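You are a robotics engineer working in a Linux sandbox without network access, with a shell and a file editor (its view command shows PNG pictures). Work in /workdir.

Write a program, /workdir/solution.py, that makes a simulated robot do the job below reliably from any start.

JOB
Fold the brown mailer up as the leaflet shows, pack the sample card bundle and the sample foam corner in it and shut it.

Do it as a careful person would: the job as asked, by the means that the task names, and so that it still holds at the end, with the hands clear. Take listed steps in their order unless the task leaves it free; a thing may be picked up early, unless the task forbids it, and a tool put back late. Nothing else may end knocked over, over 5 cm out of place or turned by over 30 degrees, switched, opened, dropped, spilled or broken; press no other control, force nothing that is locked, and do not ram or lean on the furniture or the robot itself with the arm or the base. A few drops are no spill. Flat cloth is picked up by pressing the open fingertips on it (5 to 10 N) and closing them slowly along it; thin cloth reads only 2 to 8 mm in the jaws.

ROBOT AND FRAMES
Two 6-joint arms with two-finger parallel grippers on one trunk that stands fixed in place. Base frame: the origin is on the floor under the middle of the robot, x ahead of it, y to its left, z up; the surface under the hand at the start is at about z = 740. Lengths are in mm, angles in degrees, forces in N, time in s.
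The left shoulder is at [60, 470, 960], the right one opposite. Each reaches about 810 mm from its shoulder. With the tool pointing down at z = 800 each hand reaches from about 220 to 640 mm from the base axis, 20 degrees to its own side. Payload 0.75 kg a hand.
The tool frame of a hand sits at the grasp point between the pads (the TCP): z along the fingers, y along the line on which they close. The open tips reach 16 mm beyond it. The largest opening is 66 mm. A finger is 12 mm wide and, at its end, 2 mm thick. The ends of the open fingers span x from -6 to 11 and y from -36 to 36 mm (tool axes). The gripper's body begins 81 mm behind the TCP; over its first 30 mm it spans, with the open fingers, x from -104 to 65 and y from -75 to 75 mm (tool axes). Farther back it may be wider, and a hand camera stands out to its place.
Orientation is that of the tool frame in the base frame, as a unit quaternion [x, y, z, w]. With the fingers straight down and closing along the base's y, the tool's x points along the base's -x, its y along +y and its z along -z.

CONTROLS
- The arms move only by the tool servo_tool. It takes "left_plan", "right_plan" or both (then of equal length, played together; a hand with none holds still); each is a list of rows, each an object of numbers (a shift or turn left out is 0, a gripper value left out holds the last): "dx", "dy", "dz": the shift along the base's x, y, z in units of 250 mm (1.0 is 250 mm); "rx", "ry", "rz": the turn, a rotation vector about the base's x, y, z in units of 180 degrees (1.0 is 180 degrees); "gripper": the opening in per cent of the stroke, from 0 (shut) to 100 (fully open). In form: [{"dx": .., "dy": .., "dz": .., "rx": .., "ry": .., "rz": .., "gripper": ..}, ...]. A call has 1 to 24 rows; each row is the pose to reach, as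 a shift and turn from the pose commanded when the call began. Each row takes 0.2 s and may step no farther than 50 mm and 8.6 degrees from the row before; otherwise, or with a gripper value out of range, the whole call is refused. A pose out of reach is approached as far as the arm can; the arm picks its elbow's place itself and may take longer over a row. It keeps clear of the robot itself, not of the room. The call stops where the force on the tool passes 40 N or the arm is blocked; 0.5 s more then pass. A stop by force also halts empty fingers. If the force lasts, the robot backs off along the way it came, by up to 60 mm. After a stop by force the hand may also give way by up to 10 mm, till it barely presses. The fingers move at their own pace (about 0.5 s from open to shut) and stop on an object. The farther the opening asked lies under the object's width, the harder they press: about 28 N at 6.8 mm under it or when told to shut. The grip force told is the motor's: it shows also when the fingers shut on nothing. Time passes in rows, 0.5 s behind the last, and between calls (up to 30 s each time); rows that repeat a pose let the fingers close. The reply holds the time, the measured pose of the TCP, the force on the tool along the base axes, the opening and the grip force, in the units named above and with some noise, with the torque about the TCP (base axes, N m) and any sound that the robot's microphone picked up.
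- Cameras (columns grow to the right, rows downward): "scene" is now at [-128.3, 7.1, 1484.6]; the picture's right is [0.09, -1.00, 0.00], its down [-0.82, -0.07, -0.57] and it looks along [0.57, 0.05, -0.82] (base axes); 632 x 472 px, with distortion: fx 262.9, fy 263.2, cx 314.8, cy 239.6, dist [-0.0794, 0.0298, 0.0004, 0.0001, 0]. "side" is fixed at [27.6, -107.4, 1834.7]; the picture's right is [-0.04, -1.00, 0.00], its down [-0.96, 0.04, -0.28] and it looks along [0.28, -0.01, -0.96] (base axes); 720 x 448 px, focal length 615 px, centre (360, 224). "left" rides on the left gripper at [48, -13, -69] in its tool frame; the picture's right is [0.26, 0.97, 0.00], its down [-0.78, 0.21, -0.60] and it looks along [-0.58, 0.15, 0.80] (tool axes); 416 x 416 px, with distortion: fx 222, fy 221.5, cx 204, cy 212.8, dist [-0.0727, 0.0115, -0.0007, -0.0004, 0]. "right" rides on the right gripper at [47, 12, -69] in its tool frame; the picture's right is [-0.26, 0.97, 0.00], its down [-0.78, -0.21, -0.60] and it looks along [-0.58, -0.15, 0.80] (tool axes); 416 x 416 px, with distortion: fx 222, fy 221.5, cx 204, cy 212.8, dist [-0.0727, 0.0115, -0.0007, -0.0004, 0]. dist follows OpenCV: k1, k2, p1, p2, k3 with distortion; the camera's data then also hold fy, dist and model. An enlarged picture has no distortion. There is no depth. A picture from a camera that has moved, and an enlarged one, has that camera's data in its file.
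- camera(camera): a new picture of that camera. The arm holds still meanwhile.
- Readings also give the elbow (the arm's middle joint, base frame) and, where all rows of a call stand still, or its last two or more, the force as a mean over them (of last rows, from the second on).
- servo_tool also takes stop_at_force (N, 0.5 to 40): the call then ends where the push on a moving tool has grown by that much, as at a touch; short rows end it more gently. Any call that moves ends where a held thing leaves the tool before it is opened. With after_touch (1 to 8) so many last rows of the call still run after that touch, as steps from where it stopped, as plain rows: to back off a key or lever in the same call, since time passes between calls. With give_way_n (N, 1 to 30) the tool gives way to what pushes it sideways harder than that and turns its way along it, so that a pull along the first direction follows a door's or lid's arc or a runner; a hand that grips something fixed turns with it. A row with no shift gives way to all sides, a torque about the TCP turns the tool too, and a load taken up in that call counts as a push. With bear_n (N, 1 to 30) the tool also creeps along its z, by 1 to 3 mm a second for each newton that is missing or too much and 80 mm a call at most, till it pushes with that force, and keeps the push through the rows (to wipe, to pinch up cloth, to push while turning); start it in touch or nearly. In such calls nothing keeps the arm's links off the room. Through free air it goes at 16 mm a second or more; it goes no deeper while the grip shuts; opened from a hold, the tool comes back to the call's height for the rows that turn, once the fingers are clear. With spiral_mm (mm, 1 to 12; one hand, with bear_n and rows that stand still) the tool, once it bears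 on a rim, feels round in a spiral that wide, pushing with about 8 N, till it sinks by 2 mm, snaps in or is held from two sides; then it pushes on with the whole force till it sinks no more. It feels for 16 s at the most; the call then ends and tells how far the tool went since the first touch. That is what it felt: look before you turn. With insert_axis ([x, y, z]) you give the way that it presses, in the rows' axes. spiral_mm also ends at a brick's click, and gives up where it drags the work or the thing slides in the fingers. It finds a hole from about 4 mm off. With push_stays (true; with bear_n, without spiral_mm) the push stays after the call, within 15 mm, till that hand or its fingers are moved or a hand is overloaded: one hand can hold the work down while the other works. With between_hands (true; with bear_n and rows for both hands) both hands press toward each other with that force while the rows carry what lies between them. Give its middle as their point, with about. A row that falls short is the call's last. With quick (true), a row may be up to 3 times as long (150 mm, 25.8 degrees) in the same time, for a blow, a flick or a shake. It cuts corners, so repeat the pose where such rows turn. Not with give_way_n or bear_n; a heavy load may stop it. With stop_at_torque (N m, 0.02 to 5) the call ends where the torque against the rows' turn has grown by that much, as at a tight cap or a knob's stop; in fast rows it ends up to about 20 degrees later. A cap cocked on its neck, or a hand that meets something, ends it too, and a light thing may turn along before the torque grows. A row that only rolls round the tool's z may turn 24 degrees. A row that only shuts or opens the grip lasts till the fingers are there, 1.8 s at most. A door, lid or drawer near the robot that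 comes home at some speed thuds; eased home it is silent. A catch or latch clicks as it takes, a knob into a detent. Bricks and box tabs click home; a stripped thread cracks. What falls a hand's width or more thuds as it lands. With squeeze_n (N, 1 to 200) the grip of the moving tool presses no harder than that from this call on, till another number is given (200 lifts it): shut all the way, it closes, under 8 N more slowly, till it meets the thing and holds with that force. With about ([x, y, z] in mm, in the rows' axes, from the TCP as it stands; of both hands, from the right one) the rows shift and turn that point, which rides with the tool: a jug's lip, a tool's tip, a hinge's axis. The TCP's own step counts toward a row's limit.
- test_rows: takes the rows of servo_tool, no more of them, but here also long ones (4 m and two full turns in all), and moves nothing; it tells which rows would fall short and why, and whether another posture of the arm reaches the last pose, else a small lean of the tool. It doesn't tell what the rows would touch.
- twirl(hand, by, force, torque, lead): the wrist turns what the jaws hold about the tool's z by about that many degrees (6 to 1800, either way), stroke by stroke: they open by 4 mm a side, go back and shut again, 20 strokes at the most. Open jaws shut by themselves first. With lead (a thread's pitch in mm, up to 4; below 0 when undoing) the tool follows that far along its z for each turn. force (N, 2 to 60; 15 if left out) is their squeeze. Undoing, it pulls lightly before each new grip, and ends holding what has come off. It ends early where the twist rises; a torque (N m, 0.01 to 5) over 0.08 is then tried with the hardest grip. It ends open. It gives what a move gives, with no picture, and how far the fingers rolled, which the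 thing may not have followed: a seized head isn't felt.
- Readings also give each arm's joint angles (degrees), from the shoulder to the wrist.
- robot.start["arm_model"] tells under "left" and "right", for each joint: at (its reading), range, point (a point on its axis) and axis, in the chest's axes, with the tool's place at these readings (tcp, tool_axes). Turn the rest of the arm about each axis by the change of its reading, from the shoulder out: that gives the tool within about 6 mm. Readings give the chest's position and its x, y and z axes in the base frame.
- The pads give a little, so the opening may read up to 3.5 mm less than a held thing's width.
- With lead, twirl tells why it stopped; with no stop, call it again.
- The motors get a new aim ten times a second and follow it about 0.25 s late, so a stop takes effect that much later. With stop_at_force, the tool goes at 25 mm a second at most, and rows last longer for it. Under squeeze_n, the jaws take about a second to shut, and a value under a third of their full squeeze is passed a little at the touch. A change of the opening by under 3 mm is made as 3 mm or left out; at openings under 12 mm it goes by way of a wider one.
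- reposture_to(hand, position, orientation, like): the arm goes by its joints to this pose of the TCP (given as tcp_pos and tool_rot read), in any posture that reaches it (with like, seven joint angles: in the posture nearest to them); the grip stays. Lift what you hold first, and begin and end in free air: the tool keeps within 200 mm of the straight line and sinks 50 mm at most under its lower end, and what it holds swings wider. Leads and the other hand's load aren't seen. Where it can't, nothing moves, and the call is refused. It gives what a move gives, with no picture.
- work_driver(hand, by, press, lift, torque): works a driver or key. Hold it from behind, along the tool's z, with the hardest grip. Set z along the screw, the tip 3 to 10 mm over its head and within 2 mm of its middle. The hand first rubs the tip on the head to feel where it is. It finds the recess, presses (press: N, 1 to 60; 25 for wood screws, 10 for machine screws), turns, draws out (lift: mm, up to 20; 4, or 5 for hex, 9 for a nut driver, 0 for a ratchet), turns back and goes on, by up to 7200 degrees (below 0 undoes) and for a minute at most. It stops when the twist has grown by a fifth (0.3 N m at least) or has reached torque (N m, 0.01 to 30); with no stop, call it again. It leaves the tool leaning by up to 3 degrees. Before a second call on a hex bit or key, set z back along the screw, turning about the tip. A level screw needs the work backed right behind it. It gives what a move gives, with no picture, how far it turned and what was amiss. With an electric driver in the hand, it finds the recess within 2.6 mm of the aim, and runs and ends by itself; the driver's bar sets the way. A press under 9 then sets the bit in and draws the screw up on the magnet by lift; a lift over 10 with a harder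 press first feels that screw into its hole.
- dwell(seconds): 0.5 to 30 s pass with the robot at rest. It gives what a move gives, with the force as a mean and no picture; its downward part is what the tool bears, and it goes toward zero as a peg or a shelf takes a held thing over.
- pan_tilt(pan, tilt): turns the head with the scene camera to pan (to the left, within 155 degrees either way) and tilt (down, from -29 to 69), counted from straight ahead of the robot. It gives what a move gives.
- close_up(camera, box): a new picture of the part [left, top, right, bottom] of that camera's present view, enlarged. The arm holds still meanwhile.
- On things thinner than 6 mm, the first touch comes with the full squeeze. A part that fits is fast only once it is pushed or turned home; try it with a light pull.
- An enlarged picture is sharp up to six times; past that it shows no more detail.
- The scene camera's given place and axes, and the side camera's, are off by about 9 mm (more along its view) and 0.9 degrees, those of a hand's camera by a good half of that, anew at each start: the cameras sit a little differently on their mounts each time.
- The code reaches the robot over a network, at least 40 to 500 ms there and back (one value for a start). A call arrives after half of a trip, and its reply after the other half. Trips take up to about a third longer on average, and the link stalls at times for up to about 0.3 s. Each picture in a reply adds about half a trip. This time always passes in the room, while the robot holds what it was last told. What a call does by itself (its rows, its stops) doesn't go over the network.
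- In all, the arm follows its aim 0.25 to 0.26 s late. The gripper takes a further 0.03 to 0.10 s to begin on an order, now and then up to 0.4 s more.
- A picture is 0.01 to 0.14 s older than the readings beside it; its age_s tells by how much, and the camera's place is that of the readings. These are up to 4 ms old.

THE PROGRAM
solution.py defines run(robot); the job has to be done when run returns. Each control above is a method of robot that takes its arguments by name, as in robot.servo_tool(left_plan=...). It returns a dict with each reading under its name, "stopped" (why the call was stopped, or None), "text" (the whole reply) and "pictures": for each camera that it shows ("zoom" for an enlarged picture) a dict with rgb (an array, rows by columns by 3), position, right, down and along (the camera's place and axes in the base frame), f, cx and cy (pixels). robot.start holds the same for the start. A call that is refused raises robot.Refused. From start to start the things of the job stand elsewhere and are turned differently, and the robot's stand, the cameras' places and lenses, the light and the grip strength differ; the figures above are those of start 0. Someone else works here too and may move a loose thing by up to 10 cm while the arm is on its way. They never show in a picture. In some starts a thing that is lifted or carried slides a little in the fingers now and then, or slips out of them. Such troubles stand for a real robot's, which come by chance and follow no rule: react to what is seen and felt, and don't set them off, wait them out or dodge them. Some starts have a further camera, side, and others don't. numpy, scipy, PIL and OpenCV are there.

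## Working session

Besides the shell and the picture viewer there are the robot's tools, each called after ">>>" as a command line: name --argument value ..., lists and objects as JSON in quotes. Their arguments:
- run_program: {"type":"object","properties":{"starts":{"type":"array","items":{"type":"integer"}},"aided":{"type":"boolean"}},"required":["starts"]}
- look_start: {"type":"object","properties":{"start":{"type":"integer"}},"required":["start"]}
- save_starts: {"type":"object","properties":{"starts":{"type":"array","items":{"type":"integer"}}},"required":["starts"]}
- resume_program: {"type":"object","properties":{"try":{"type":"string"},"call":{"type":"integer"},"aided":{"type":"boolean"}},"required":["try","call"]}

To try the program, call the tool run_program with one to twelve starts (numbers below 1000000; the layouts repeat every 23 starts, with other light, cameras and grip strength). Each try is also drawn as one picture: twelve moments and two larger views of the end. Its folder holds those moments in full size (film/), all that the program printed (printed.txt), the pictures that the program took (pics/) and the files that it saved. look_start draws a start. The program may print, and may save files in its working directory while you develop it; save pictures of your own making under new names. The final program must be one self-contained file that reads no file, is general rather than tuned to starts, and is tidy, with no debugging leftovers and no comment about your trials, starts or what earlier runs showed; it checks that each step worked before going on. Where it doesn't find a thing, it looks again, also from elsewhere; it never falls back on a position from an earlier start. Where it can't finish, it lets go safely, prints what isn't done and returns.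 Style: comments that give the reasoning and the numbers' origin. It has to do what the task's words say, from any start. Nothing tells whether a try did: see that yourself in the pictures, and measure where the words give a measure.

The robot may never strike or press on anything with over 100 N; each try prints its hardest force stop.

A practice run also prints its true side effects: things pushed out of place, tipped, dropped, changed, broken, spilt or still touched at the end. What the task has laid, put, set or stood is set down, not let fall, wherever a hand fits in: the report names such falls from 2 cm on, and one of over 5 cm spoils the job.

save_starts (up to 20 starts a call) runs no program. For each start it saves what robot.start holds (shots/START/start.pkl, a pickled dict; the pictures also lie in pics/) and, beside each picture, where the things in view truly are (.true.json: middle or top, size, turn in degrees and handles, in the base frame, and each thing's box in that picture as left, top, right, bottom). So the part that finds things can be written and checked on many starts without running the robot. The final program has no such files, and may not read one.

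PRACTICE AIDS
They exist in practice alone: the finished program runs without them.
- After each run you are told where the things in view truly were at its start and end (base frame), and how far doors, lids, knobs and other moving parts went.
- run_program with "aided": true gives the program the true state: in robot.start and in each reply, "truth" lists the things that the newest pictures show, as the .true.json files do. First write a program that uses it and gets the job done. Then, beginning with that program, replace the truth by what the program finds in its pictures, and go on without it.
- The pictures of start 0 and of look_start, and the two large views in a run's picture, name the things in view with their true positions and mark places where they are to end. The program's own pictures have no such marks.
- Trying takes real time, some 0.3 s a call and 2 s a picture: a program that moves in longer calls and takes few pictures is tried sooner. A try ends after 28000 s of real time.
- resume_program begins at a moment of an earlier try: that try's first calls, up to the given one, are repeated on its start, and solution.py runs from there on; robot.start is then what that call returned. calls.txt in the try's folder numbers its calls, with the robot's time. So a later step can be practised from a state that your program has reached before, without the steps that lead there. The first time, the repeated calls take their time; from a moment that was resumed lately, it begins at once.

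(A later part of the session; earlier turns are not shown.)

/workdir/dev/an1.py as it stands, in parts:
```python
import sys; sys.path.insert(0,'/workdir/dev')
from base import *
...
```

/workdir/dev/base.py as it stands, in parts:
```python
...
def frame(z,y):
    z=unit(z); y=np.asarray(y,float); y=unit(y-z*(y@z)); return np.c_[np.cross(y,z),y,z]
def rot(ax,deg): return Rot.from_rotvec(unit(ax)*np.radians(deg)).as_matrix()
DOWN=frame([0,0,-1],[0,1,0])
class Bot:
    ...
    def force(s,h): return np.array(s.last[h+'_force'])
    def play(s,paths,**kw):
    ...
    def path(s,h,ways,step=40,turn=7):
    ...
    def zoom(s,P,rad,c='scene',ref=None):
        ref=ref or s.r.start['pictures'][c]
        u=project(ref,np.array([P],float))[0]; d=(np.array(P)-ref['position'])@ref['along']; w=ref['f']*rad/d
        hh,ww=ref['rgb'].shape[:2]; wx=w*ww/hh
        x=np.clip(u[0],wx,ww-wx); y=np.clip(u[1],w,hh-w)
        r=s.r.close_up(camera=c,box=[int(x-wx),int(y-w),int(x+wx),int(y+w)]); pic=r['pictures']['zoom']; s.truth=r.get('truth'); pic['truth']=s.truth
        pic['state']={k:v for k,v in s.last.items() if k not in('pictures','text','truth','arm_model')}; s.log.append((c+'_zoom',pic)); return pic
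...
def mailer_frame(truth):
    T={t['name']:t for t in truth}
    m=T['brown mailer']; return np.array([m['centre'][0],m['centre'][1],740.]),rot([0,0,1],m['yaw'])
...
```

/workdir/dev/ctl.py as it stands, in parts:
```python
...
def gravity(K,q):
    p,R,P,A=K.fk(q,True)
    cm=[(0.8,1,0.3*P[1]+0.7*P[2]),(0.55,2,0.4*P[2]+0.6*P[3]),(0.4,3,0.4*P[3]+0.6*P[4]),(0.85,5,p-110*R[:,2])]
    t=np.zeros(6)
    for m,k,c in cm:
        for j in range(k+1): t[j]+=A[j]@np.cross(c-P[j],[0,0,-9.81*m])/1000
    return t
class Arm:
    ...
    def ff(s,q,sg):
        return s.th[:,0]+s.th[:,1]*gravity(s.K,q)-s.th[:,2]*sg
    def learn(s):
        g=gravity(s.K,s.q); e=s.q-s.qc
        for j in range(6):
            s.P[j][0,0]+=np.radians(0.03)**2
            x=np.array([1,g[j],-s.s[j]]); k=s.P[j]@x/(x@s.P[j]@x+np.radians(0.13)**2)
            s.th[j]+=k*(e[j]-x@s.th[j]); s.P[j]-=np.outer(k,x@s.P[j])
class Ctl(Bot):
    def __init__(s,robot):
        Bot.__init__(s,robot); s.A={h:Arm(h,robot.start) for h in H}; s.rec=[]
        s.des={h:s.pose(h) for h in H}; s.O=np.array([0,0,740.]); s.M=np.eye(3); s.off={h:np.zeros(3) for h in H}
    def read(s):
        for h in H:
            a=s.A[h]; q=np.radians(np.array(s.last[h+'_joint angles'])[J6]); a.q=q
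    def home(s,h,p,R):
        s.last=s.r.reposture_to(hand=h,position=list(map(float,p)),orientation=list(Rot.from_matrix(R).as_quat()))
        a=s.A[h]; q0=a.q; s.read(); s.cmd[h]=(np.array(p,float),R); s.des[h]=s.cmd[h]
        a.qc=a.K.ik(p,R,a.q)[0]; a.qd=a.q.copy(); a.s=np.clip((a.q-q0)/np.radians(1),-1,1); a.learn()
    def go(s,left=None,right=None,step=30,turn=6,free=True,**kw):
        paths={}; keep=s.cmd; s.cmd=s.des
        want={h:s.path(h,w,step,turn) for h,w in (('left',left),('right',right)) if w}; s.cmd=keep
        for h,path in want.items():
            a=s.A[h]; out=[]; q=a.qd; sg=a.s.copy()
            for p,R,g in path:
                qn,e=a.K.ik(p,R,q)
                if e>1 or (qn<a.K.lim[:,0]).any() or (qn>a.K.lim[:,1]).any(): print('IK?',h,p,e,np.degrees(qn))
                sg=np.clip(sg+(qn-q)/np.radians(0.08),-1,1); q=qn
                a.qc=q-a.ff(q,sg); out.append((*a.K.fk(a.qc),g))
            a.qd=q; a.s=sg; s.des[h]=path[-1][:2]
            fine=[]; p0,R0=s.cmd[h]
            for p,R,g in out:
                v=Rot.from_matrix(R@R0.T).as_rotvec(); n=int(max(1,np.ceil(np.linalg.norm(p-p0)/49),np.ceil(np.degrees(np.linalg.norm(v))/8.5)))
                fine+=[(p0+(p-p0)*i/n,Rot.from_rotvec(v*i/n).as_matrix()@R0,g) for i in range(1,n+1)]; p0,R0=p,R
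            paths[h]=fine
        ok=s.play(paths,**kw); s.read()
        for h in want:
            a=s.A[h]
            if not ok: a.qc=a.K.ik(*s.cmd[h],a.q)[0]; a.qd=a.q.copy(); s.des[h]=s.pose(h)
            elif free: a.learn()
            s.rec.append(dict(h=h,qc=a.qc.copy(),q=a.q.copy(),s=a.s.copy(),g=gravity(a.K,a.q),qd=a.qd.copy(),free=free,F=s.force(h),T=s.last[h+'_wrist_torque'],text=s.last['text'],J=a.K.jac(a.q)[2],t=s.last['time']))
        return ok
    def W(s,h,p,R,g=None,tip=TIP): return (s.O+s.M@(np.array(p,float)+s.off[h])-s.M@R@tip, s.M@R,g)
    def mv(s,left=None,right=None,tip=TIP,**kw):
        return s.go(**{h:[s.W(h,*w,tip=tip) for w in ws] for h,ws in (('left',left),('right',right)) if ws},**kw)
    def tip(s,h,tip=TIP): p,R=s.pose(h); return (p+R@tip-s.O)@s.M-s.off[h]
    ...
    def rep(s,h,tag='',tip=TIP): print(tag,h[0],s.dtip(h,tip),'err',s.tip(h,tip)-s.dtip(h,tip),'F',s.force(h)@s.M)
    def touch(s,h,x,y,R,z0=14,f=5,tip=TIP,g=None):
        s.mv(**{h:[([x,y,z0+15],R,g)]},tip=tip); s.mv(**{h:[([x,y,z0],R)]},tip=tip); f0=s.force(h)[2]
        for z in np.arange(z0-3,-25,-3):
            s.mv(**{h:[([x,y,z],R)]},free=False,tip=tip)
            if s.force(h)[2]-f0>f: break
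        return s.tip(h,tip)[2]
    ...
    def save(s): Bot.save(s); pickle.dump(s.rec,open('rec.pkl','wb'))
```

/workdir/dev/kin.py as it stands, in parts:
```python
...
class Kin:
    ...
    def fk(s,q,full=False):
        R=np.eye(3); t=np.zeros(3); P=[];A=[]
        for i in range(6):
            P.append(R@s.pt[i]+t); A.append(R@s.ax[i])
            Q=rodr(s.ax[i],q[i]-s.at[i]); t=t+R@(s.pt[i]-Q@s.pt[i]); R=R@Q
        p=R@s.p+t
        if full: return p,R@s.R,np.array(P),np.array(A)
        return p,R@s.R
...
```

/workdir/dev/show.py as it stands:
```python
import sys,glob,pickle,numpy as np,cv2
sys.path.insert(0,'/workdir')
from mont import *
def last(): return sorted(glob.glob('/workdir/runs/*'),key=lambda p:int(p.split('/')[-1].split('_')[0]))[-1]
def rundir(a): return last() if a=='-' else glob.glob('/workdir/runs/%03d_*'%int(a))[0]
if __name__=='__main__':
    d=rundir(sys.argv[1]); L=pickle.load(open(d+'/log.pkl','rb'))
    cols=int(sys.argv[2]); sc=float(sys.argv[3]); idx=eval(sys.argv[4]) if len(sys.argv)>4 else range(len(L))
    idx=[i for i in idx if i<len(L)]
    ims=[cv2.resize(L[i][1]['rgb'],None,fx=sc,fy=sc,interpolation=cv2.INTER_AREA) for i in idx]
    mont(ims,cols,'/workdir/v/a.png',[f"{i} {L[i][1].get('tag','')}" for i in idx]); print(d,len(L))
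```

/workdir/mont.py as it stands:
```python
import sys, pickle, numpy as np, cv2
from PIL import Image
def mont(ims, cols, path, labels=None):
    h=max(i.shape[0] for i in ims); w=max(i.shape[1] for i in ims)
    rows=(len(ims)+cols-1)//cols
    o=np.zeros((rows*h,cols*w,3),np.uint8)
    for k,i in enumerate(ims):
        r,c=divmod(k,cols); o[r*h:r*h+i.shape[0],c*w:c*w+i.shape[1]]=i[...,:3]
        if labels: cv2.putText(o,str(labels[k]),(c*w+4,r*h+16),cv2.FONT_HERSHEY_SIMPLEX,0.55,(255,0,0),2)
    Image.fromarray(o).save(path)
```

View /workdir/v/a.png

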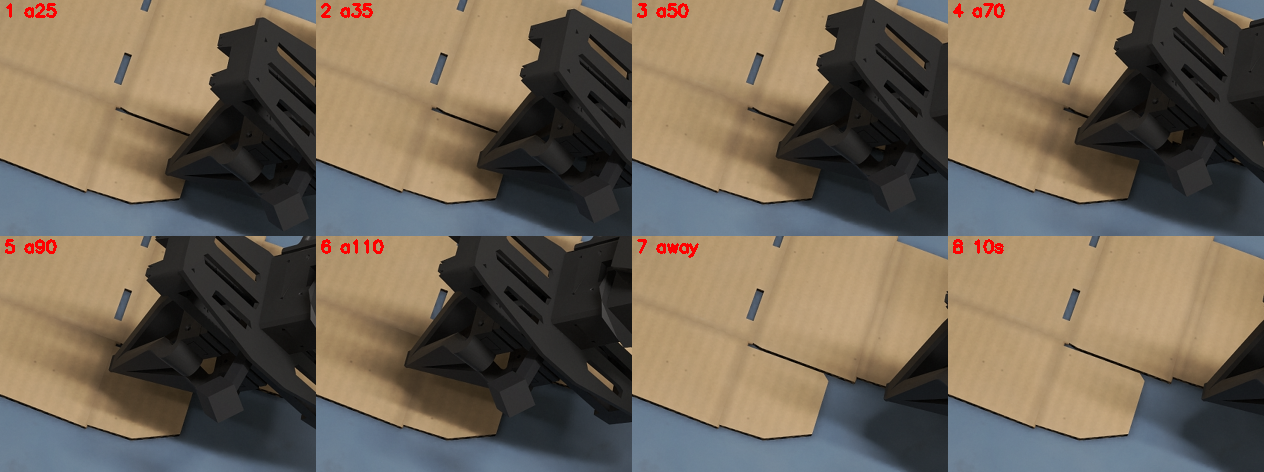

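```bash
cd /workdir; python3 -c "
import sys; sys.path.insert(0,'dev')
from base import *
from show import *
np.set_printoptions(precision=2)
R=pickle.load(open(last()+'/rec.pkl','rb'))
for r in R:
    if r['h']=='right': print(int(r['free']),np.degrees(r['q']).round(0),np.degrees(r['q']-r['qc']),np.degrees(r['q']-r['qd']),r['s'].round(0).astype(int), [l for l in r['text'].split('\n') if not l.startswith(('left','right','chest','head','time'))])
"
```

```text
1 [ 49.  27. 110.  72.  29. -15.] [-0.18  0.51  0.21 -1.6   0.    1.69] [ 0.22  0.02 -0.58 -1.48 -0.24  1.56] [ 1  1 -1  1 -1 -1] []
1 [ 49.  34. 110.  85.  28. -30.] [-0.02  0.02  0.06 -2.19 -0.02  2.15] [ 0.22 -0.52 -0.26 -1.18 -0.14  1.27] [ 1  1 -1  1 -1 -1] []
1 [ 49.  37. 110.  91.  28. -37.] [ 0.08  0.12  0.31 -0.62 -0.11  0.24] [ 0.22 -0.18  0.12  0.86 -0.19 -1.08] [ 1  1 -1  1 -1 -1] []
0 [ 49.  38. 110.  92.  28. -37.] [ 0.15  0.38  0.44 -0.38 -0.08  0.06] [ 0.22  0.14  0.21  0.83 -0.09 -0.95] [ 1  1 -1  1 -1 -1] []
0 [ 49.  38. 110.  93.  28. -38.] [ 0.15  0.3   0.54 -0.21 -0.11 -0.02] [ 0.22  0.07  0.31  1.   -0.1  -1.03] [ 1  1 -1  1 -1 -1] []
0 [ 49.  38. 110.  93.  28. -38.] [ 0.15  0.02  0.64 -0.52 -0.25  0.69] [ 0.22 -0.22  0.41  0.68 -0.22 -0.32] [ 1  1 -1  1 -1 -1] []
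0 [ 48.  38. 110.  94.  28. -39.] [ 0.05 -0.36  0.74 -0.33 -0.11  0.49] [ 0.12 -0.6   0.52  0.88 -0.04 -0.52] [ 1  1 -1  1  0 -1] []
0 [ 48.  38. 109.  92.  28. -37.] [-0.54  1.31  0.88  0.3   0.15 -0.56] [-0.48 -0.26  0.65  0.29  0.13 -0.82] [ 1 -1 -1 -1 -1  1] []
0 [ 49.  39. 109.  92.  27. -37.] [-0.64 -0.01  1.12  0.8   0.17 -0.9 ] [-0.57 -0.26  0.89  0.79  0.15 -1.15] [ 1  1 -1 -1 -1  1] []
0 [ 49.  39. 108.  92.  27. -36.] [-0.83 -0.04  1.18  0.99  0.34 -1.21] [-0.76 -0.29  0.95  0.98  0.32 -1.47] [ 1  1 -1 -1 -1  1] []
0 [ 49.  39. 108.  91.  27. -35.] [-1.01  0.03  1.04  0.9   0.3  -1.03] [-0.94 -0.22  0.81  0.89  0.28 -1.29] [ 1  1 -1 -1 -1  1] []
0 [ 49.  40. 107.  91.  27. -34.] [-1.2   0.1   0.91  0.92  0.16 -0.87] [-1.13 -0.16  0.67  0.92  0.14 -1.13] [ 1  1 -1 -1 -1  1] []
0 [ 49.  40. 107.  90.  27. -34.] [-1.48 -0.03  1.29  1.16  0.12 -1.22] [-1.41 -0.29  1.05  1.15  0.09 -1.48] [ 1  1 -1 -1 -1  1] []
0 [ 49.  40. 106.  90.  26. -33.] [-1.65 -0.07  1.27  0.72  0.17 -0.78] [-1.59 -0.34  1.02  0.71  0.15 -1.04] [ 1  1 -1 -1 -1  1] []
0 [ 50.  40. 106.  88.  26. -31.] [-1.28  1.61  0.81 -0.25 -0.33  0.35] [-1.21  0.01  0.85 -0.26 -0.35  0.09] [ 1 -1  0 -1 -1  1] []
0 [ 50.  39. 106.  86.  26. -30.] [-1.13  1.94  1.29 -0.39 -0.17 -0.21] [-1.07  0.35  1.04 -0.4  -0.2  -0.46] [ 1 -1 -1 -1 -1  1] []
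0 [ 51.  38. 105.  84.  26. -26.] [-0.08  1.61  1.05  0.26 -0.04 -0.49] [-0.02  0.02  0.79  0.25 -0.06 -0.75] [ 1 -1 -1 -1 -1  1] []
0 [ 52.  38. 104.  82.  26. -24.] [-0.35  1.71  1.2   0.46 -0.01 -0.76] [-0.29  0.11  0.93  0.46 -0.03 -1.02] [ 1 -1 -1 -1 -1  1] []
0 [ 53.  38. 102.  79.  26. -20.] [-0.34  0.41  1.02  0.28 -0.03 -0.75] [-0.27  0.12  0.74  0.28 -0.06 -1.01] [ 1  1 -1 -1 -1  1] []
0 [ 53.  39. 100.  75.  26. -14.] [-0.32  0.45  0.95 -0.06 -0.01 -0.23] [-0.25  0.15  0.66 -0.06 -0.04 -0.49] [ 1  1 -1 -1 -1  1] []
0 [ 54.  40.  97.  72.  26. -11.] [-0.47  0.44  1.13  0.44  0.05 -0.73] [-0.4   0.13  0.83  0.44  0.03 -0.98] [ 1  1 -1 -1 -1  1] []
0 [55. 41. 95. 70. 25. -8.] [-0.39  0.41  1.18  0.5   0.08 -0.73] [-0.32  0.07  0.87  0.49  0.05 -0.99] [ 1  1 -1 -1 -1  1] []
1 [ 47.  29. 113.  80.  29. -24.] [ 0.12  1.54 -0.1  -0.94 -0.07  0.92] [-0.25  0.02  0.24  0.27  0.23 -0.09] [-1 -1  1  1  1 -1] []
```

```bash
cd /workdir; python3 - <<'E'
s=open('dev/ctl.py').read()
a=s.index("    def learn(s):"); b=s.index("class Ctl")
s=s[:a]+'''    def learn(s,moved):
        e=s.q-s.qc-s.ff(s.q,s.s)
        s.th[:,0]+=0.5*e*(moved>np.radians(0.7))
'''+s[b:]
s=s.replace("a.s=np.clip((a.q-q0)/np.radians(1),-1,1); a.learn()","a.s=np.clip((a.q-q0)/np.radians(1),-1,1)")
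s=s.replace("a=s.A[h]; out=[]; q=a.qd; sg=a.s.copy()","a=s.A[h]; out=[]; q=a.qd; sg=a.s.copy(); a.run=np.zeros(6)")
s=s.replace("sg=np.clip(sg+(qn-q)/np.radians(0.08),-1,1); q=qn","sg=np.clip(sg+(qn-q)/np.radians(0.08),-1,1); a.run=np.where(a.run*(qn-q)>=0,a.run,0)+qn-q; q=qn")
s=s.replace("elif free: a.learn()","elif free: a.learn(np.abs(a.run))")
s=s.replace("    def W(s,h","""    def wiggle(s,hands=H,n=2):
        amp=np.radians([2,2,2,4,4,4]); E={h:[] for h in hands}; q0={h:s.A[h].qc.copy() for h in hands}
        for i in range(2*n):
            sg=np.array([1,-1,1,1,1,1])*(-1)**i; paths={}
            for h in hands:
                a=s.A[h]; qn=q0[h]+amp*sg*(1 if i<2*n-1 else 0.0)
                paths[h]=[(*a.K.fk(a.qc+(qn-a.qc)*k/5),None) for k in range(1,6)]; a.qc=qn
            s.play(paths); s.read()
            for h in hands: E[h].append(s.A[h].q-s.A[h].qc); s.A[h].s=sg*1.
        for h in hands:
            a=s.A[h]; e=np.array(E[h]); bias=e.mean(0); d=(e[1::2].mean(0)-e[0::2].mean(0))/2*[1,-1,1,1,1,1]
            g=gravity(a.K,a.q); a.th[:,2]=d; a.th[1:3,1]=bias[1:3]/g[1:3]; a.th[:,0]=bias-a.th[:,1]*g
            a.qd=a.q.copy(); s.des[h]=a.K.fk(a.q); a.ident=(np.degrees(bias),np.degrees(d),g)
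    def W(s,h""")
open('dev/ctl.py','w').write(s)
E
cat > solution.py <<'E'
import sys; sys.path.insert(0,'/workdir/dev')
from ctl import *
def run(robot):
    b=Ctl(robot)
    b.home('left',[330,330,930],DOWN); b.home('right',[330,-150,930],DOWN)
    b.wiggle()
    b.zoom([380,130,740],260)
    b.O,b.M=mailer_frame(b.truth)
    RL=frame([0.3,0,-1],[0,-1,0])
    RR=frame([-1,0,-1.1],[1,0,0])
    if RR[1,0]>0: RR=RR@np.diag([-1,-1,1])
    b.mv(left=[([20,0,80],RL,66)],right=[([245,0,80],RR,0)])
    b.touch('left',20,0,RL,f=14); b.rep('left')
    z0=b.touch('right',245,0,RR); b.rep('right',z0)
    def look(tag): b.look(tag,[150,0,30],130)
    z=z0+1.5
    for x in (238,233,229,226,223,220,217):
        b.mv(right=[([x,0,z],RR)],free=False); b.rep('right')
    look('in')
    for a,r in ((3,124),(6,123),(12,121),(20,115),(30,105),(45,90),(60,80),(75,70),(90,60)):
        a=np.radians(a); b.mv(right=[([93+r*np.cos(a),0,z0+r*np.sin(a)],RR)],step=5,free=False); b.rep('right')
        if a>0.1: look('a%.0f'%np.degrees(a))
    b.mv(right=[([260,0,100],RR)]); look('away')
    robot.dwell(seconds=10); look('10s')
    b.save()
E
```

```text
(no output)
```

>>> run_program --starts '[12]' --aided true

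```text
start 12: the program ran to its end; ended at 70 s after 49 calls; force stops 0; side effects: sample box is still touched; picture: runs/011_start12/film.png
truly, at the start (base frame, mm): brown mailer middle [387.0, 130.0, 741.0], turned -88.0 degrees; sample card bundle middle [391.0, 453.0, 748.0], turned 55.0 degrees; brown mailer inside top [391.0, 130.0, 743.0], turned -88.0 degrees; sample foam corner middle [531.0, -172.0, 748.0], turned 33.0 degrees; brown mailer right wall top middle [391.0, -30.0, 741.0], turned to 0.0 degrees (shut 90.0, open 0.0); brown mailer right inner wall middle [392.0, -64.0, 741.0], turned to 0.0 degrees (shut 90.0, open 0.0); brown mailer right outer wall middle [391.0, 5.0, 741.0], turned to -0.0 degrees (shut 90.0, open 0.0); brown mailer right front ear middle [304.0, 13.0, 741.0], turned to -0.0 degrees (shut 90.0, open 0.0); brown mailer right back ear middle [477.0, 18.0, 741.0], turned to 0.0 degrees (shut 90.0, open 0.0); brown mailer front wall middle [300.0, 128.0, 741.0], turned to 0.0 degrees (shut 90.0, open 0.0); brown mailer back wall middle [475.0, 132.0, 741.0], turned to -0.0 degrees (shut 90.0, open 0.0); brown mailer left wall top middle [383.0, 290.0, 741.0], turned to 0.0 degrees (shut 90.0, open 0.0); brown mailer left outer wall middle [384.0, 255.0, 741.0], turned to -0.0 degrees (shut 90.0, open 0.0); brown mailer left inner wall middle [382.0, 324.0, 741.0], turned to 0.0 degrees (shut 90.0, open 0.0); brown mailer left front ear middle [298.0, 243.0, 741.0], turned to -0.0 degrees (shut 90.0, open 0.0); brown mailer right lid wing middle [565.0, 30.0, 741.0], turned to 0.0 degrees (shut 90.0, open 0.0)
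truly, at the end (base frame, mm): brown mailer middle [390.0, 127.0, 741.0], turned -88.0 degrees; sample card bundle middle [391.0, 453.0, 748.0], turned 55.0 degrees; brown mailer inside top [394.0, 127.0, 743.0], turned -88.0 degrees; sample foam corner middle [531.0, -172.0, 748.0], turned 33.0 degrees; brown mailer front wall middle [302.0, 124.0, 742.0], turned to 0.0 degrees (shut 90.0, open 0.0); brown mailer back wall middle [478.0, 129.0, 741.0], turned to -0.0 degrees (shut 90.0, open 0.0); brown mailer right outer wall middle [394.0, 2.0, 741.0], turned to 0.0 degrees (shut 90.0, open 0.0); brown mailer right inner wall middle [396.0, -67.0, 742.0], turned to -0.0 degrees (shut 90.0, open 0.0); brown mailer right front ear middle [307.0, 9.0, 742.0], turned to 0.0 degrees (shut 90.0, open 0.0); brown mailer right back ear middle [480.0, 15.0, 742.0], turned to 0.0 degrees (shut 90.0, open 0.0); brown mailer left outer wall middle [386.0, 252.0, 742.0], turned to 0.0 degrees (shut 90.0, open 0.0); brown mailer right wall top middle [395.0, -33.0, 742.0], turned to -0.0 degrees (shut 90.0, open 0.0); brown mailer left front ear middle [300.0, 239.0, 742.0], turned to 0.0 degrees (shut 90.0, open 0.0); brown mailer left back ear middle [473.0, 244.0, 742.0], turned to 0.0 degrees (shut 90.0, open 0.0); brown mailer left wall top middle [385.0, 286.0, 742.0], turned to -0.0 degrees (shut 90.0, open 0.0); brown mailer lid middle [564.0, 132.0, 741.0], turned to 0.0 degrees (shut 90.0, open 0.0)
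truly, parts that move: brown mailer right wall top turns from 90 (shut) to 0 (open) degrees: 0 at the start, 0 to 0 on the way, -0 at the end; brown mailer right inner wall turns from 90 (shut) to 0 (open) degrees: 0 at the start, 0 to 0 on the way, -0 at the end; brown mailer right outer wall turns from 90 (shut) to 0 (open) degrees: -0 at the start, -0 to -0 on the way, 0 at the end; brown mailer right front ear turns from 90 (shut) to 0 (open) degrees: -0 at the start, -0 to -0 on the way, 0 at the end; brown mailer right back ear turns from 90 (shut) to 0 (open) degrees: 0 at the start, 0 to 0 on the way, 0 at the end; brown mailer front wall turns from 90 (shut) to 0 (open) degrees: 0 at the start, 0 to 0 on the way, 0 at the end; brown mailer back wall turns from 90 (shut) to 0 (open) degrees: -0 at the start, -0 to -0 on the way, -0 at the end; brown mailer left wall top turns from 90 (shut) to 0 (open) degrees: 0 at the start, 0 to 0 on the way, -0 at the end
 l [20.  0.  2.] err [ 0.9 -3.2  4.8] F [-6.  -3.6 15.3]
5.905889263944573 r [245.  -0.   2.] err [1.  0.5 3.9] F [ 6.1 -5.1 10. ]
 r [238.    0.    7.4] err [ 3.6 -0.6 -1.4] F [ 0.4 -0.7 -0.7]
 r [233.   -0.    7.4] err [ 2.6 -2.3 -1.5] F [ 0.7 -1.5  0.4]
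 r [229.    0.    7.4] err [ 3.6  0.2 -1.6] F [ 0.8 -1.7  1.2]
 r [226.   -0.    7.4] err [ 4.5  0.9 -1.6] F [ 3.1 -3.   3.3]
 r [223.    0.    7.4] err [ 6.9  3.8 -1.6] F [ 7.5 -1.6  4.6]
 r [220.   -0.    7.4] err [10.2  6.7 -1.6] F [ 9.6 -2.1  4.8]
 r [217.   -0.    7.4] err [13.1  9.1 -1.4] F [11.1 -2.5  6. ]
in  [([389.0, 127.0, 741.0], -88.0, 0)]
 r [216.8   0.   12.4] err [13.1  6.3 -6.6] F [ 5.5  1.4 -1.3]
 r [215.3   0.   18.8] err [ 2.3 -4.6 -4.8] F [-0.8  0.  -2.1]
a6  [([389.0, 127.0, 741.0], -88.0, 0)]
 r [211.4  -0.   31.1] err [ 2.1 -1.  -3.1] F [ 1.2 -0.  -1.9]
a12  [([389.0, 127.0, 741.0], -88.0, 0)]
 r [201.1   0.   45.2] err [ 2.3 -1.6 -2.7] F [ 0.7  0.3 -1.8]
a20  [([389.0, 127.0, 741.0], -88.0, 0)]
 r [183.9   0.   58.4] err [ 2.3 -1.5 -3.3] F [-0.3 -0.1 -1.2]
a30  [([389.0, 127.0, 741.0], -88.0, 0)]
 r [156.6  -0.   69.5] err [ 2.   0.1 -0.9] F [ 1.2 -1.6  1. ]
a45  [([390.0, 127.0, 741.0], -88.0, 0)]
 r [133.   -0.   75.2] err [ 1.5  0.4 -1.1] F [ 0.9 -2.   0.5]
a60  [([390.0, 127.0, 741.0], -88.0, 0)]
 r [111.1   0.   73.5] err [ 1.9 -0.5 -1.8] F [ 1.2 -1.8  0.5]
a75  [([390.0, 127.0, 741.0], -88.0, 0)]
 r [93.  -0.  65.9] err [ 2.1  0.4 -0.8] F [ 1.6 -1.6  0.7]
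a90  [([390.0, 127.0, 741.0], -88.0, 0)]
away  [([390.0, 127.0, 741.0], -88.0, 0)]
10s  [([390.0, 127.0, 741.0], -88.0, 0)]
```

```bash
cd /workdir; python3 dev/show.py - 4 0.5 "range(1,13)"
```

```text
/workdir/runs/011_start12 12
```

View /workdir/v/a.png

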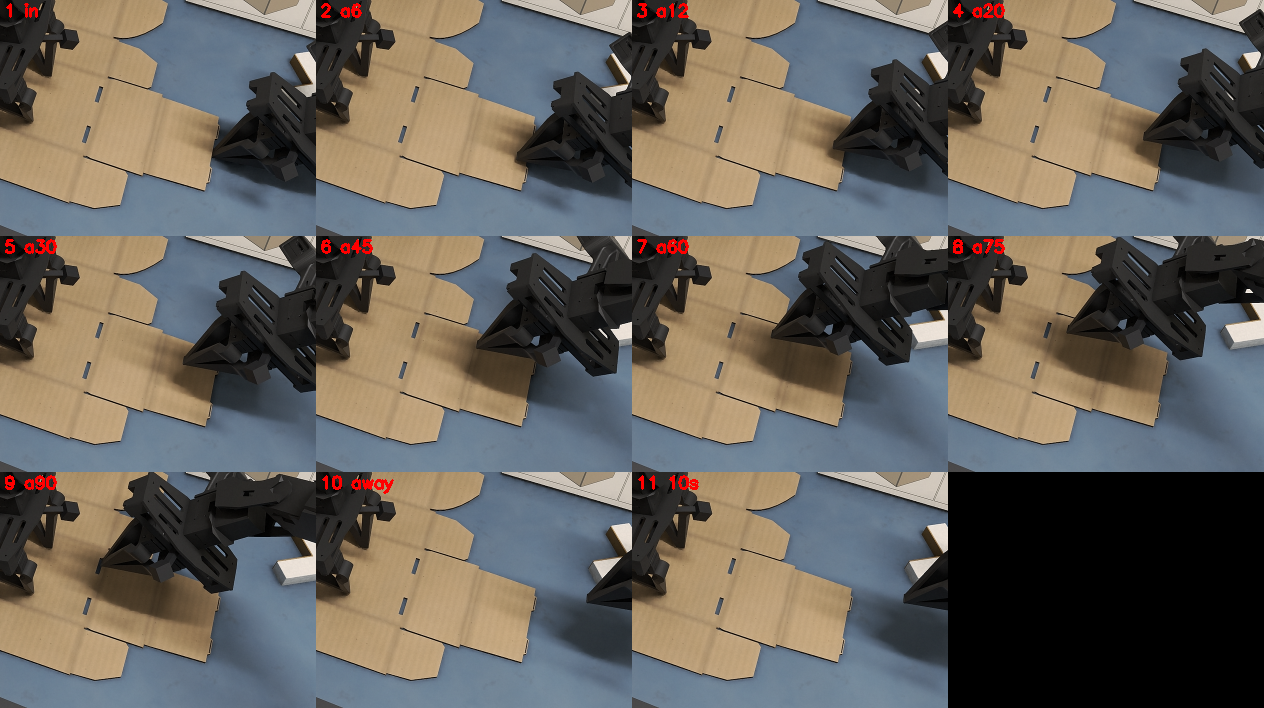

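```bash
cd /workdir; cat > solution.py <<'E'
import sys; sys.path.insert(0,'/workdir/dev')
from ctl import *
def run(robot):
    b=Ctl(robot)
    b.home('left',[330,330,930],DOWN); b.home('right',[330,-150,930],DOWN)
    b.wiggle()
    b.zoom([380,130,740],260)
    b.O,b.M=mailer_frame(b.truth)
    RL=frame([0.3,0,-1],[0,-1,0])
    RR=frame([-0.8,0,-1],[1,0,0])
    if RR[1,0]>0: RR=RR@np.diag([-1,-1,1])
    T=np.array([2.5,-34*np.sign(RR[2,1]),15])
    b.mv(left=[([-30,0,80],RL,66)]); b.mv(right=[([245,0,80],RR,66)],tip=T)
    b.touch('left',-30,0,RL,f=14)
    z0=b.touch('right',245,0,RR,tip=T); b.rep('right',z0,T)
    def look(tag): b.look(tag,[150,0,30],130)
    z=z0+1.5
    for x in (238,233,229,226,223,220):
        b.mv(right=[([x,0,z],RR)],free=False,tip=T); b.rep('right','',T)
    look('in')
    for a,r in ((3,126),(6,125),(12,121),(20,115),(30,105),(45,90),(60,80),(75,70),(90,60)):
        a=np.radians(a); b.mv(right=[([93+r*np.cos(a),0,z0+r*np.sin(a)],RR)],step=5,free=False,tip=T); b.rep('right','',T)
        if a>0.1: look('a%.0f'%np.degrees(a))
    b.mv(right=[([260,0,100],RR)],tip=T); look('away')
    robot.dwell(seconds=10); look('10s')
    b.save()
E
```

```text
(no output)
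```

>>> run_program --starts '[12]' --aided true

```text
start 12: the program ran to its end; ended at 73 s after 51 calls; force stops 0; side effects: sample box is still touched; picture: runs/012_start12/film.png
truly, at the start (base frame, mm): brown mailer middle [387.0, 130.0, 741.0], turned -88.0 degrees; sample card bundle middle [391.0, 453.0, 748.0], turned 55.0 degrees; brown mailer inside top [391.0, 130.0, 743.0], turned -88.0 degrees; sample foam corner middle [531.0, -172.0, 748.0], turned 33.0 degrees; brown mailer right wall top middle [391.0, -30.0, 741.0], turned to 0.0 degrees (shut 90.0, open 0.0); brown mailer right inner wall middle [392.0, -64.0, 741.0], turned to 0.0 degrees (shut 90.0, open 0.0); brown mailer right outer wall middle [391.0, 5.0, 741.0], turned to -0.0 degrees (shut 90.0, open 0.0); brown mailer right front ear middle [304.0, 13.0, 741.0], turned to -0.0 degrees (shut 90.0, open 0.0); brown mailer right back ear middle [477.0, 18.0, 741.0], turned to 0.0 degrees (shut 90.0, open 0.0); brown mailer front wall middle [300.0, 128.0, 741.0], turned to 0.0 degrees (shut 90.0, open 0.0); brown mailer back wall middle [475.0, 132.0, 741.0], turned to -0.0 degrees (shut 90.0, open 0.0); brown mailer left wall top middle [383.0, 290.0, 741.0], turned to 0.0 degrees (shut 90.0, open 0.0); brown mailer left outer wall middle [384.0, 255.0, 741.0], turned to -0.0 degrees (shut 90.0, open 0.0); brown mailer left inner wall middle [382.0, 324.0, 741.0], turned to 0.0 degrees (shut 90.0, open 0.0); brown mailer left front ear middle [298.0, 243.0, 741.0], turned to -0.0 degrees (shut 90.0, open 0.0); brown mailer right lid wing middle [565.0, 30.0, 741.0], turned to 0.0 degrees (shut 90.0, open 0.0)
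truly, at the end (base frame, mm): brown mailer middle [389.0, 128.0, 741.0], turned -88.0 degrees; sample card bundle middle [391.0, 453.0, 748.0], turned 55.0 degrees; brown mailer inside top [393.0, 129.0, 743.0], turned -88.0 degrees; sample foam corner middle [531.0, -172.0, 748.0], turned 33.0 degrees; brown mailer left outer wall middle [385.0, 253.0, 741.0], turned to 0.0 degrees (shut 90.0, open 0.0); brown mailer front wall middle [301.0, 126.0, 741.0], turned to 0.0 degrees (shut 90.0, open 0.0); brown mailer back wall middle [477.0, 131.0, 742.0], turned to -0.0 degrees (shut 90.0, open 0.0); brown mailer left front ear middle [299.0, 241.0, 742.0], turned to 0.0 degrees (shut 90.0, open 0.0); brown mailer left back ear middle [472.0, 246.0, 741.0], turned to 0.0 degrees (shut 90.0, open 0.0); brown mailer left wall top middle [384.0, 288.0, 742.0], turned to -0.0 degrees (shut 90.0, open 0.0); brown mailer right inner wall middle [394.0, -66.0, 743.0], turned to 0.3 degrees (shut 90.0, open 0.0); brown mailer right wall top middle [394.0, -31.0, 742.0], turned to 0.4 degrees (shut 90.0, open 0.0); brown mailer left inner wall middle [383.0, 323.0, 742.0], turned to -0.0 degrees (shut 90.0, open 0.0); brown mailer right outer wall middle [392.0, 4.0, 742.0], turned to 0.6 degrees (shut 90.0, open 0.0); brown mailer right front ear middle [306.0, 11.0, 742.0], turned to 0.0 degrees (shut 90.0, open 0.0); brown mailer right back ear middle [479.0, 16.0, 742.0], turned to -0.0 degrees (shut 90.0, open 0.0)
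truly, parts that move: brown mailer right wall top turns from 90 (shut) to 0 (open) degrees: 0 at the start, 0 to 0.4 on the way, 0.4 at the end; brown mailer right inner wall turns from 90 (shut) to 0 (open) degrees: 0 at the start, 0 to 0.3 on the way, 0.3 at the end; brown mailer right outer wall turns from 90 (shut) to 0 (open) degrees: -0 at the start, -0 to 0.9 on the way, 0.6 at the end; brown mailer right front ear turns from 90 (shut) to 0 (open) degrees: -0 at the start, -0 to -0 on the way, 0 at the end; brown mailer right back ear turns from 90 (shut) to 0 (open) degrees: 0 at the start, 0 to 0 on the way, -0 at the end; brown mailer front wall turns from 90 (shut) to 0 (open) degrees: 0 at the start, 0 to 0 on the way, 0 at the end; brown mailer back wall turns from 90 (shut) to 0 (open) degrees: -0 at the start, -0 to -0 on the way, -0 at the end; brown mailer left wall top turns from 90 (shut) to 0 (open) degrees: 0 at the start, 0 to 0 on the way, -0 at the end
4.9832333981786405 r [245.  -0.  -1.] err [-0.8  3.9  6. ] F [ 5.6 -4.9  9.4]
 r [238.    0.    6.5] err [-0.7  1.4  1.1] F [ 0.2 -1.  -1.5]
 r [233.   -0.    6.5] err [ 0.7  1.8 -0.1] F [ 1.9 -0.9  0.8]
 r [229.    0.    6.5] err [ 1.4  2.1 -0.8] F [ 1.1 -1.8  0.2]
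 r [226.   -0.    6.5] err [ 1.6  2.5 -1. ] F [ 2.5 -1.   0.2]
 r [223.    0.    6.5] err [ 4.5  3.8 -1.9] F [ 4.8 -1.4  0.3]
 r [220.   -0.    6.5] err [ 7.3  6.1 -1.8] F [ 8.2 -2.2  3.9]
in  [([388.0, 129.0, 741.0], -88.0, 0)]
 r [218.8   0.   11.6] err [ 8.7  6.8 -4.4] F [ 4.3 -0.8 -1. ]
 r [217.3  -0.   18. ] err [-0.5  0.3 -1. ] F [-0.2 -0.2 -0.7]
a6  [([388.0, 129.0, 741.0], -88.0, 0)]
 r [211.4  -0.   30.1] err [ 0.7  0.5 -1.7] F [ 0.8  0.6 -2.2]
a12  [([388.0, 129.0, 741.0], -88.0, 0)]
 r [201.1   0.   44.3] err [ 0.4  1.3 -1. ] F [ 0.1 -0.6 -1.1]
a20  [([388.0, 129.0, 741.0], -88.0, 0)]
 r [183.9   0.   57.5] err [ 1.4  0.5 -1.5] F [-0.1  0.2 -1. ]
a30  [([388.0, 129.0, 741.0], -88.0, 0)]
 r [156.6  -0.   68.6] err [0.  1.2 0.8] F [ 2.5 -1.6 -0.2]
a45  [([388.0, 129.0, 741.0], -88.0, 0)]
 r [133.   -0.   74.3] err [0.6 1.5 0.4] F [ 1.6 -2.2  0.1]
a60  [([389.0, 129.0, 741.0], -88.0, 0)]
 r [111.1   0.   72.6] err [0.8 1.4 0.9] F [ 2.1 -1.9  1.2]
a75  [([389.0, 129.0, 741.0], -88.0, 0)]
 r [93. -0. 65.] err [0.5 0.9 1.3] F [ 1.  -3.2  0.4]
a90  [([389.0, 129.0, 741.0], -88.0, 0)]
away  [([389.0, 129.0, 741.0], -88.0, 0)]
10s  [([389.0, 128.0, 741.0], -88.0, 0)]
```

```bash
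cd /workdir; python3 dev/show.py - 4 0.5 "range(1,13)"
```

```text
/workdir/runs/012_start12 12
```

View /workdir/v/a.png

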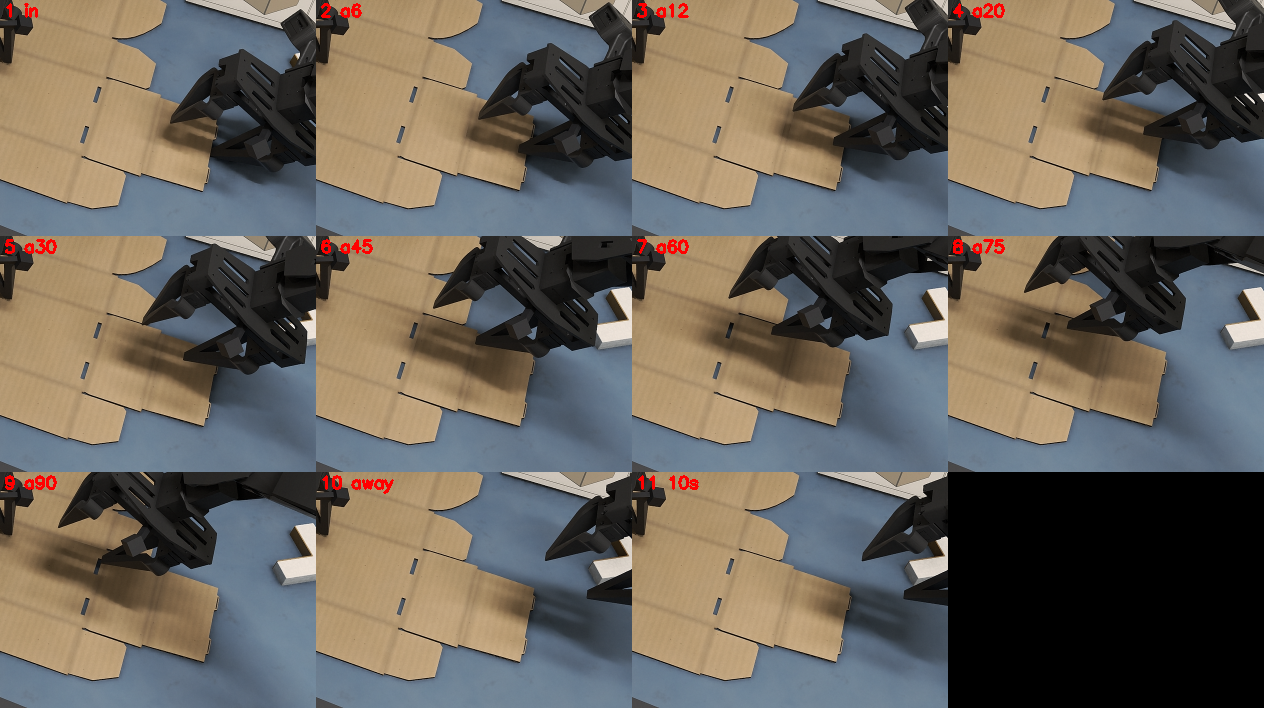

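```bash
cd /workdir; cat >> dev/base.py <<'E'
def ang(truth):
    return {''.join(w[0] for w in t['name'][13:].split()):t['now'] for t in truth or [] if 'now' in t}
E
cat > solution.py <<'E'
import sys; sys.path.insert(0,'/workdir/dev')
from ctl import *
def run(robot):
    b=Ctl(robot)
    b.home('left',[330,330,930],DOWN); b.home('right',[330,-150,930],DOWN)
    b.wiggle()
    b.zoom([380,130,740],260)
    b.O,b.M=mailer_frame(b.truth)
    RL=frame([0.3,0,-1],[0,-1,0])
    b.mv(left=[([-30,0,80],RL,66)])
    b.touch('left',-30,0,RL,f=18)
    def look(tag):
        p=b.zoom(b.O+b.M@[180,0,20],90); p['tag']=tag; a=ang(b.truth); v=[a.get(k,np.nan) for k in('row','rwt','riw')]
        print(tag,v,'edge h %.1f'%(np.radians(v)@[132,69,62]),'tip',b.tip('right',T),b.force('right')@b.M)
    for tilt in (12,25,55):
        RR=frame([-np.tan(np.radians(tilt)),0,-1],[1,0,0])
        if RR[1,0]>0: RR=RR@np.diag([-1,-1,1])
        T=np.array([2.5,-34*np.sign(RR[2,1]),15])
        b.mv(right=[([245,0,60],RR,66)],tip=T)
        z0=b.touch('right',238,0,RR,tip=T); print('tilt',tilt,z0)
        for k in range(2):
            b.mv(right=[([238,0,z0+1],RR),([216,0,z0+0.5],RR)],free=False,tip=T,step=3); b.rep('right','in',T)
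            b.mv(right=[([214,0,z0+10],RR)],free=False,tip=T,step=1.5); look('t%d k%d up'%(tilt,k))
            b.mv(right=[([240,0,z0+10],RR)],free=False,tip=T,step=10); look('t%d k%d off'%(tilt,k))
            b.mv(right=[([240,0,z0+1],RR)],free=False,tip=T,step=3)
        b.mv(right=[([245,0,60],RR),([205,0,60],RR),([205,0,z0+1],RR),([205,0,60],RR)],tip=T,step=15); look('flat')
    b.save()
E
```

```text
(no output)
```

>>> run_program --starts '[12]' --aided true

```text
start 12: the program ran to its end; ended at 116 s after 79 calls; force stops 0; side effects: sample box is still touched; picture: runs/013_start12/film.png
truly, at the start (base frame, mm): brown mailer middle [387.0, 130.0, 741.0], turned -88.0 degrees; sample card bundle middle [391.0, 453.0, 748.0], turned 55.0 degrees; brown mailer inside top [391.0, 130.0, 743.0], turned -88.0 degrees; sample foam corner middle [531.0, -172.0, 748.0], turned 33.0 degrees; brown mailer right wall top middle [391.0, -30.0, 741.0], turned to 0.0 degrees (shut 90.0, open 0.0); brown mailer right inner wall middle [392.0, -64.0, 741.0], turned to 0.0 degrees (shut 90.0, open 0.0); brown mailer right outer wall middle [391.0, 5.0, 741.0], turned to -0.0 degrees (shut 90.0, open 0.0); brown mailer right front ear middle [304.0, 13.0, 741.0], turned to -0.0 degrees (shut 90.0, open 0.0); brown mailer right back ear middle [477.0, 18.0, 741.0], turned to 0.0 degrees (shut 90.0, open 0.0); brown mailer front wall middle [300.0, 128.0, 741.0], turned to 0.0 degrees (shut 90.0, open 0.0); brown mailer back wall middle [475.0, 132.0, 741.0], turned to -0.0 degrees (shut 90.0, open 0.0); brown mailer left wall top middle [383.0, 290.0, 741.0], turned to 0.0 degrees (shut 90.0, open 0.0); brown mailer left outer wall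 middle [384.0, 255.0, 741.0], turned to -0.0 degrees (shut 90.0, open 0.0); brown mailer left inner wall middle [382.0, 324.0, 741.0], turned to 0.0 degrees (shut 90.0, open 0.0); brown mailer left front ear middle [298.0, 243.0, 741.0], turned to -0.0 degrees (shut 90.0, open 0.0); brown mailer right lid wing middle [565.0, 30.0, 741.0], turned to 0.0 degrees (shut 90.0, open 0.0)
truly, at the end (base frame, mm): brown mailer middle [392.0, 129.0, 741.0], turned -87.0 degrees; sample card bundle middle [391.0, 453.0, 748.0], turned 55.0 degrees; brown mailer inside top [396.0, 130.0, 743.0], turned -87.0 degrees; sample foam corner middle [531.0, -172.0, 748.0], turned 33.0 degrees; brown mailer right inner wall middle [404.0, -65.0, 743.0], turned to 0.6 degrees (shut 90.0, open 0.0); brown mailer left outer wall middle [385.0, 254.0, 742.0], turned to 0.0 degrees (shut 90.0, open 0.0); brown mailer right wall top middle [402.0, -30.0, 742.0], turned to 0.7 degrees (shut 90.0, open 0.0); brown mailer front wall middle [305.0, 124.0, 742.0], turned to 0.0 degrees (shut 90.0, open 0.0); brown mailer back wall middle [480.0, 134.0, 741.0], turned to -0.0 degrees (shut 90.0, open 0.0); brown mailer right outer wall middle [400.0, 4.0, 742.0], turned to 0.3 degrees (shut 90.0, open 0.0); brown mailer left front ear middle [299.0, 239.0, 742.0], turned to 0.0 degrees (shut 90.0, open 0.0); brown mailer left back ear middle [472.0, 249.0, 742.0], turned to 0.0 degrees (shut 90.0, open 0.0); brown mailer left wall top middle [383.0, 289.0, 742.0], turned to -0.0 degrees (shut 90.0, open 0.0); brown mailer right front ear middle [313.0, 9.0, 742.0], turned to 0.0 degrees (shut 90.0, open 0.0); brown mailer right back ear middle [486.0, 20.0, 742.0], turned to 0.0 degrees (shut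 90.0, open 0.0); brown mailer left inner wall middle [381.0, 323.0, 742.0], turned to -0.0 degrees (shut 90.0, open 0.0)
truly, parts that move: brown mailer right wall top turns from 90 (shut) to 0 (open) degrees: 0 at the start, 0 to 1 on the way, 0.7 at the end; brown mailer right inner wall turns from 90 (shut) to 0 (open) degrees: 0 at the start, 0 to 0.7 on the way, 0.6 at the end; brown mailer right outer wall turns from 90 (shut) to 0 (open) degrees: -0 at the start, -0 to 2.2 on the way, 0.3 at the end; brown mailer right front ear turns from 90 (shut) to 0 (open) degrees: -0 at the start, -0 to -0 on the way, 0 at the end; brown mailer right back ear turns from 90 (shut) to 0 (open) degrees: 0 at the start, 0 to 0 on the way, 0 at the end; brown mailer front wall turns from 90 (shut) to 0 (open) degrees: 0 at the start, 0 to 0 on the way, 0 at the end; brown mailer back wall turns from 90 (shut) to 0 (open) degrees: -0 at the start, -0 to -0 on the way, -0 at the end; brown mailer left wall top turns from 90 (shut) to 0 (open) degrees: 0 at the start, 0 to 0 on the way, -0 at the end
tilt 12 1.5796830998948508
in r [216.   -0.    2.1] err [12.8  2.3 -0.5] F [ 9.8 -5.8  7.2]
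t12 k0 up [2.1, 0.3, 0.0] edge h 5.2 tip [228.3   4.7   6.7] [ 9.4 -1.  -1. ]
t12 k0 off [0.6, 0.4, 0.1] edge h 2.0 tip [241.3  -2.    7.3] [-1.4  2.2 -1.3]
in r [216.   -0.    2.1] err [12.5  2.2 -0.5] F [11.6 -8.1  9.5]
t12 k1 up [2.2, 0.4, 0.2] edge h 5.8 tip [227.9   5.3   5.9] [ 7.1 -0.3 -1.1]
t12 k1 off [0.5, 0.8, 0.6] edge h 2.8 tip [240.4  -2.5   8.5] [-1.   0.5 -1.7]
flat [0.5, 0.8, 0.6] edge h 2.8 tip [206.2  -1.7  55.7] [ 0.2 -0.3 -2.1]
tilt 25 2.9689389187193456
in r [216.   -0.    3.5] err [11.3  3.6 -0.6] F [12.  -5.1 12.3]
t25 k0 up [1.0, 0.8, 0.6] edge h 3.9 tip [227.4   3.8   4.2] [ 5.1 -0.6 -0.6]
t25 k0 off [0.7, 0.9, 0.7] edge h 3.5 tip [240.9  -2.5   8.5] [-1.8  0.9 -1.4]
in r [216.   -0.    3.5] err [11.1  4.4 -0.6] F [ 7.7 -3.8  7.1]
t25 k1 up [1.1, 0.9, 0.7] edge h 4.4 tip [227.    4.4   4.2] [ 5.3 -0.3 -1.4]
t25 k1 off [0.6, 1.0, 0.7] edge h 3.3 tip [240.9  -1.7   8.7] [-1.   2.1 -1.5]
flat [-0.0, 0.4, 0.5] edge h 1.0 tip [206.1  -0.8  54.2] [ 0.3 -0.1 -1.6]
tilt 55 6.27329387085706
in r [216.   -0.    6.8] err [12.1  8.7 -0.4] F [10.1 -1.7  6.2]
t55 k0 up [0.7, 0.4, 0.3] edge h 2.4 tip [228.    8.9   8.8] [ 7.1  1.7 -1.5]
t55 k0 off [0.6, 0.6, 0.6] edge h 2.8 tip [239.4  -1.3  14.4] [-1.4  1.3 -1.8]
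in r [216.   -0.    6.8] err [11.9  9.9 -0.2] F [10.1 -1.5  6.9]
t55 k1 up [0.8, 0.5, 0.4] edge h 2.9 tip [227.9  10.3   9.1] [ 6.2  0.7 -2. ]
t55 k1 off [0.3, 0.7, 0.6] edge h 2.2 tip [239.9  -1.7  13.6] [-1.   0.2 -1.5]
flat [0.3, 0.7, 0.6] edge h 2.2 tip [205.2  -1.5  57.4] [-0.   2.2 -0.7]
```

```bash
cd /workdir; cat > solution.py <<'E'
import sys; sys.path.insert(0,'/workdir/dev')
from ctl import *
def run(robot):
    b=Ctl(robot)
    b.home('left',[330,330,930],DOWN); b.home('right',[330,-150,930],DOWN)
    b.wiggle()
    b.zoom([380,130,740],260)
    b.O,b.M=mailer_frame(b.truth)
    RL=frame([0.5,0,-1],[0,-1,0])
    b.mv(left=[([-40,0,80],RL,66)])
    b.touch('left',-40,0,RL,f=18)
    def look(tag):
        p=b.zoom(b.O+b.M@[130,0,50],130); p['tag']=tag; a=ang(b.truth); v=[a.get(k,np.nan) for k in('row','rwt','riw')]
        print(tag,v,'tip',b.tip('right',T),b.force('right')@b.M)
    tilt=15
    RR=frame([-np.tan(np.radians(tilt)),0,-1],[1,0,0])
    if RR[1,0]>0: RR=RR@np.diag([-1,-1,1])
    T=np.array([2.5,-34*np.sign(RR[2,1]),15])
    b.mv(right=[([245,0,60],RR,66)],tip=T)
    z0=b.touch('right',238,0,RR,tip=T); print('tilt',tilt,z0)
    b.mv(right=[([238,0,z0+1],RR),([214,0,z0+0.5],RR)],free=False,tip=T,step=3)
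    for a,r in ((4,120),(8,120),(12,120),(18,120),(25,118),(35,115),(45,110),(60,105),(75,100),(90,100)):
        R=rot([0,1,0],-min(a,45)*0.9)@RR if 0 else rot([0,1,0],min(a,35))@RR
        a=np.radians(a); b.mv(right=[([93+r*np.cos(a),0,z0+r*np.sin(a)],R)],step=3,turn=2,free=False,tip=T)
        look('a%.0f'%np.degrees(a))
    b.mv(right=[([150,0,180],R),([260,0,180],R)],tip=T); look('away')
    robot.dwell(seconds=10); look('10s')
    b.save()
E
```

```text
(no output)
```

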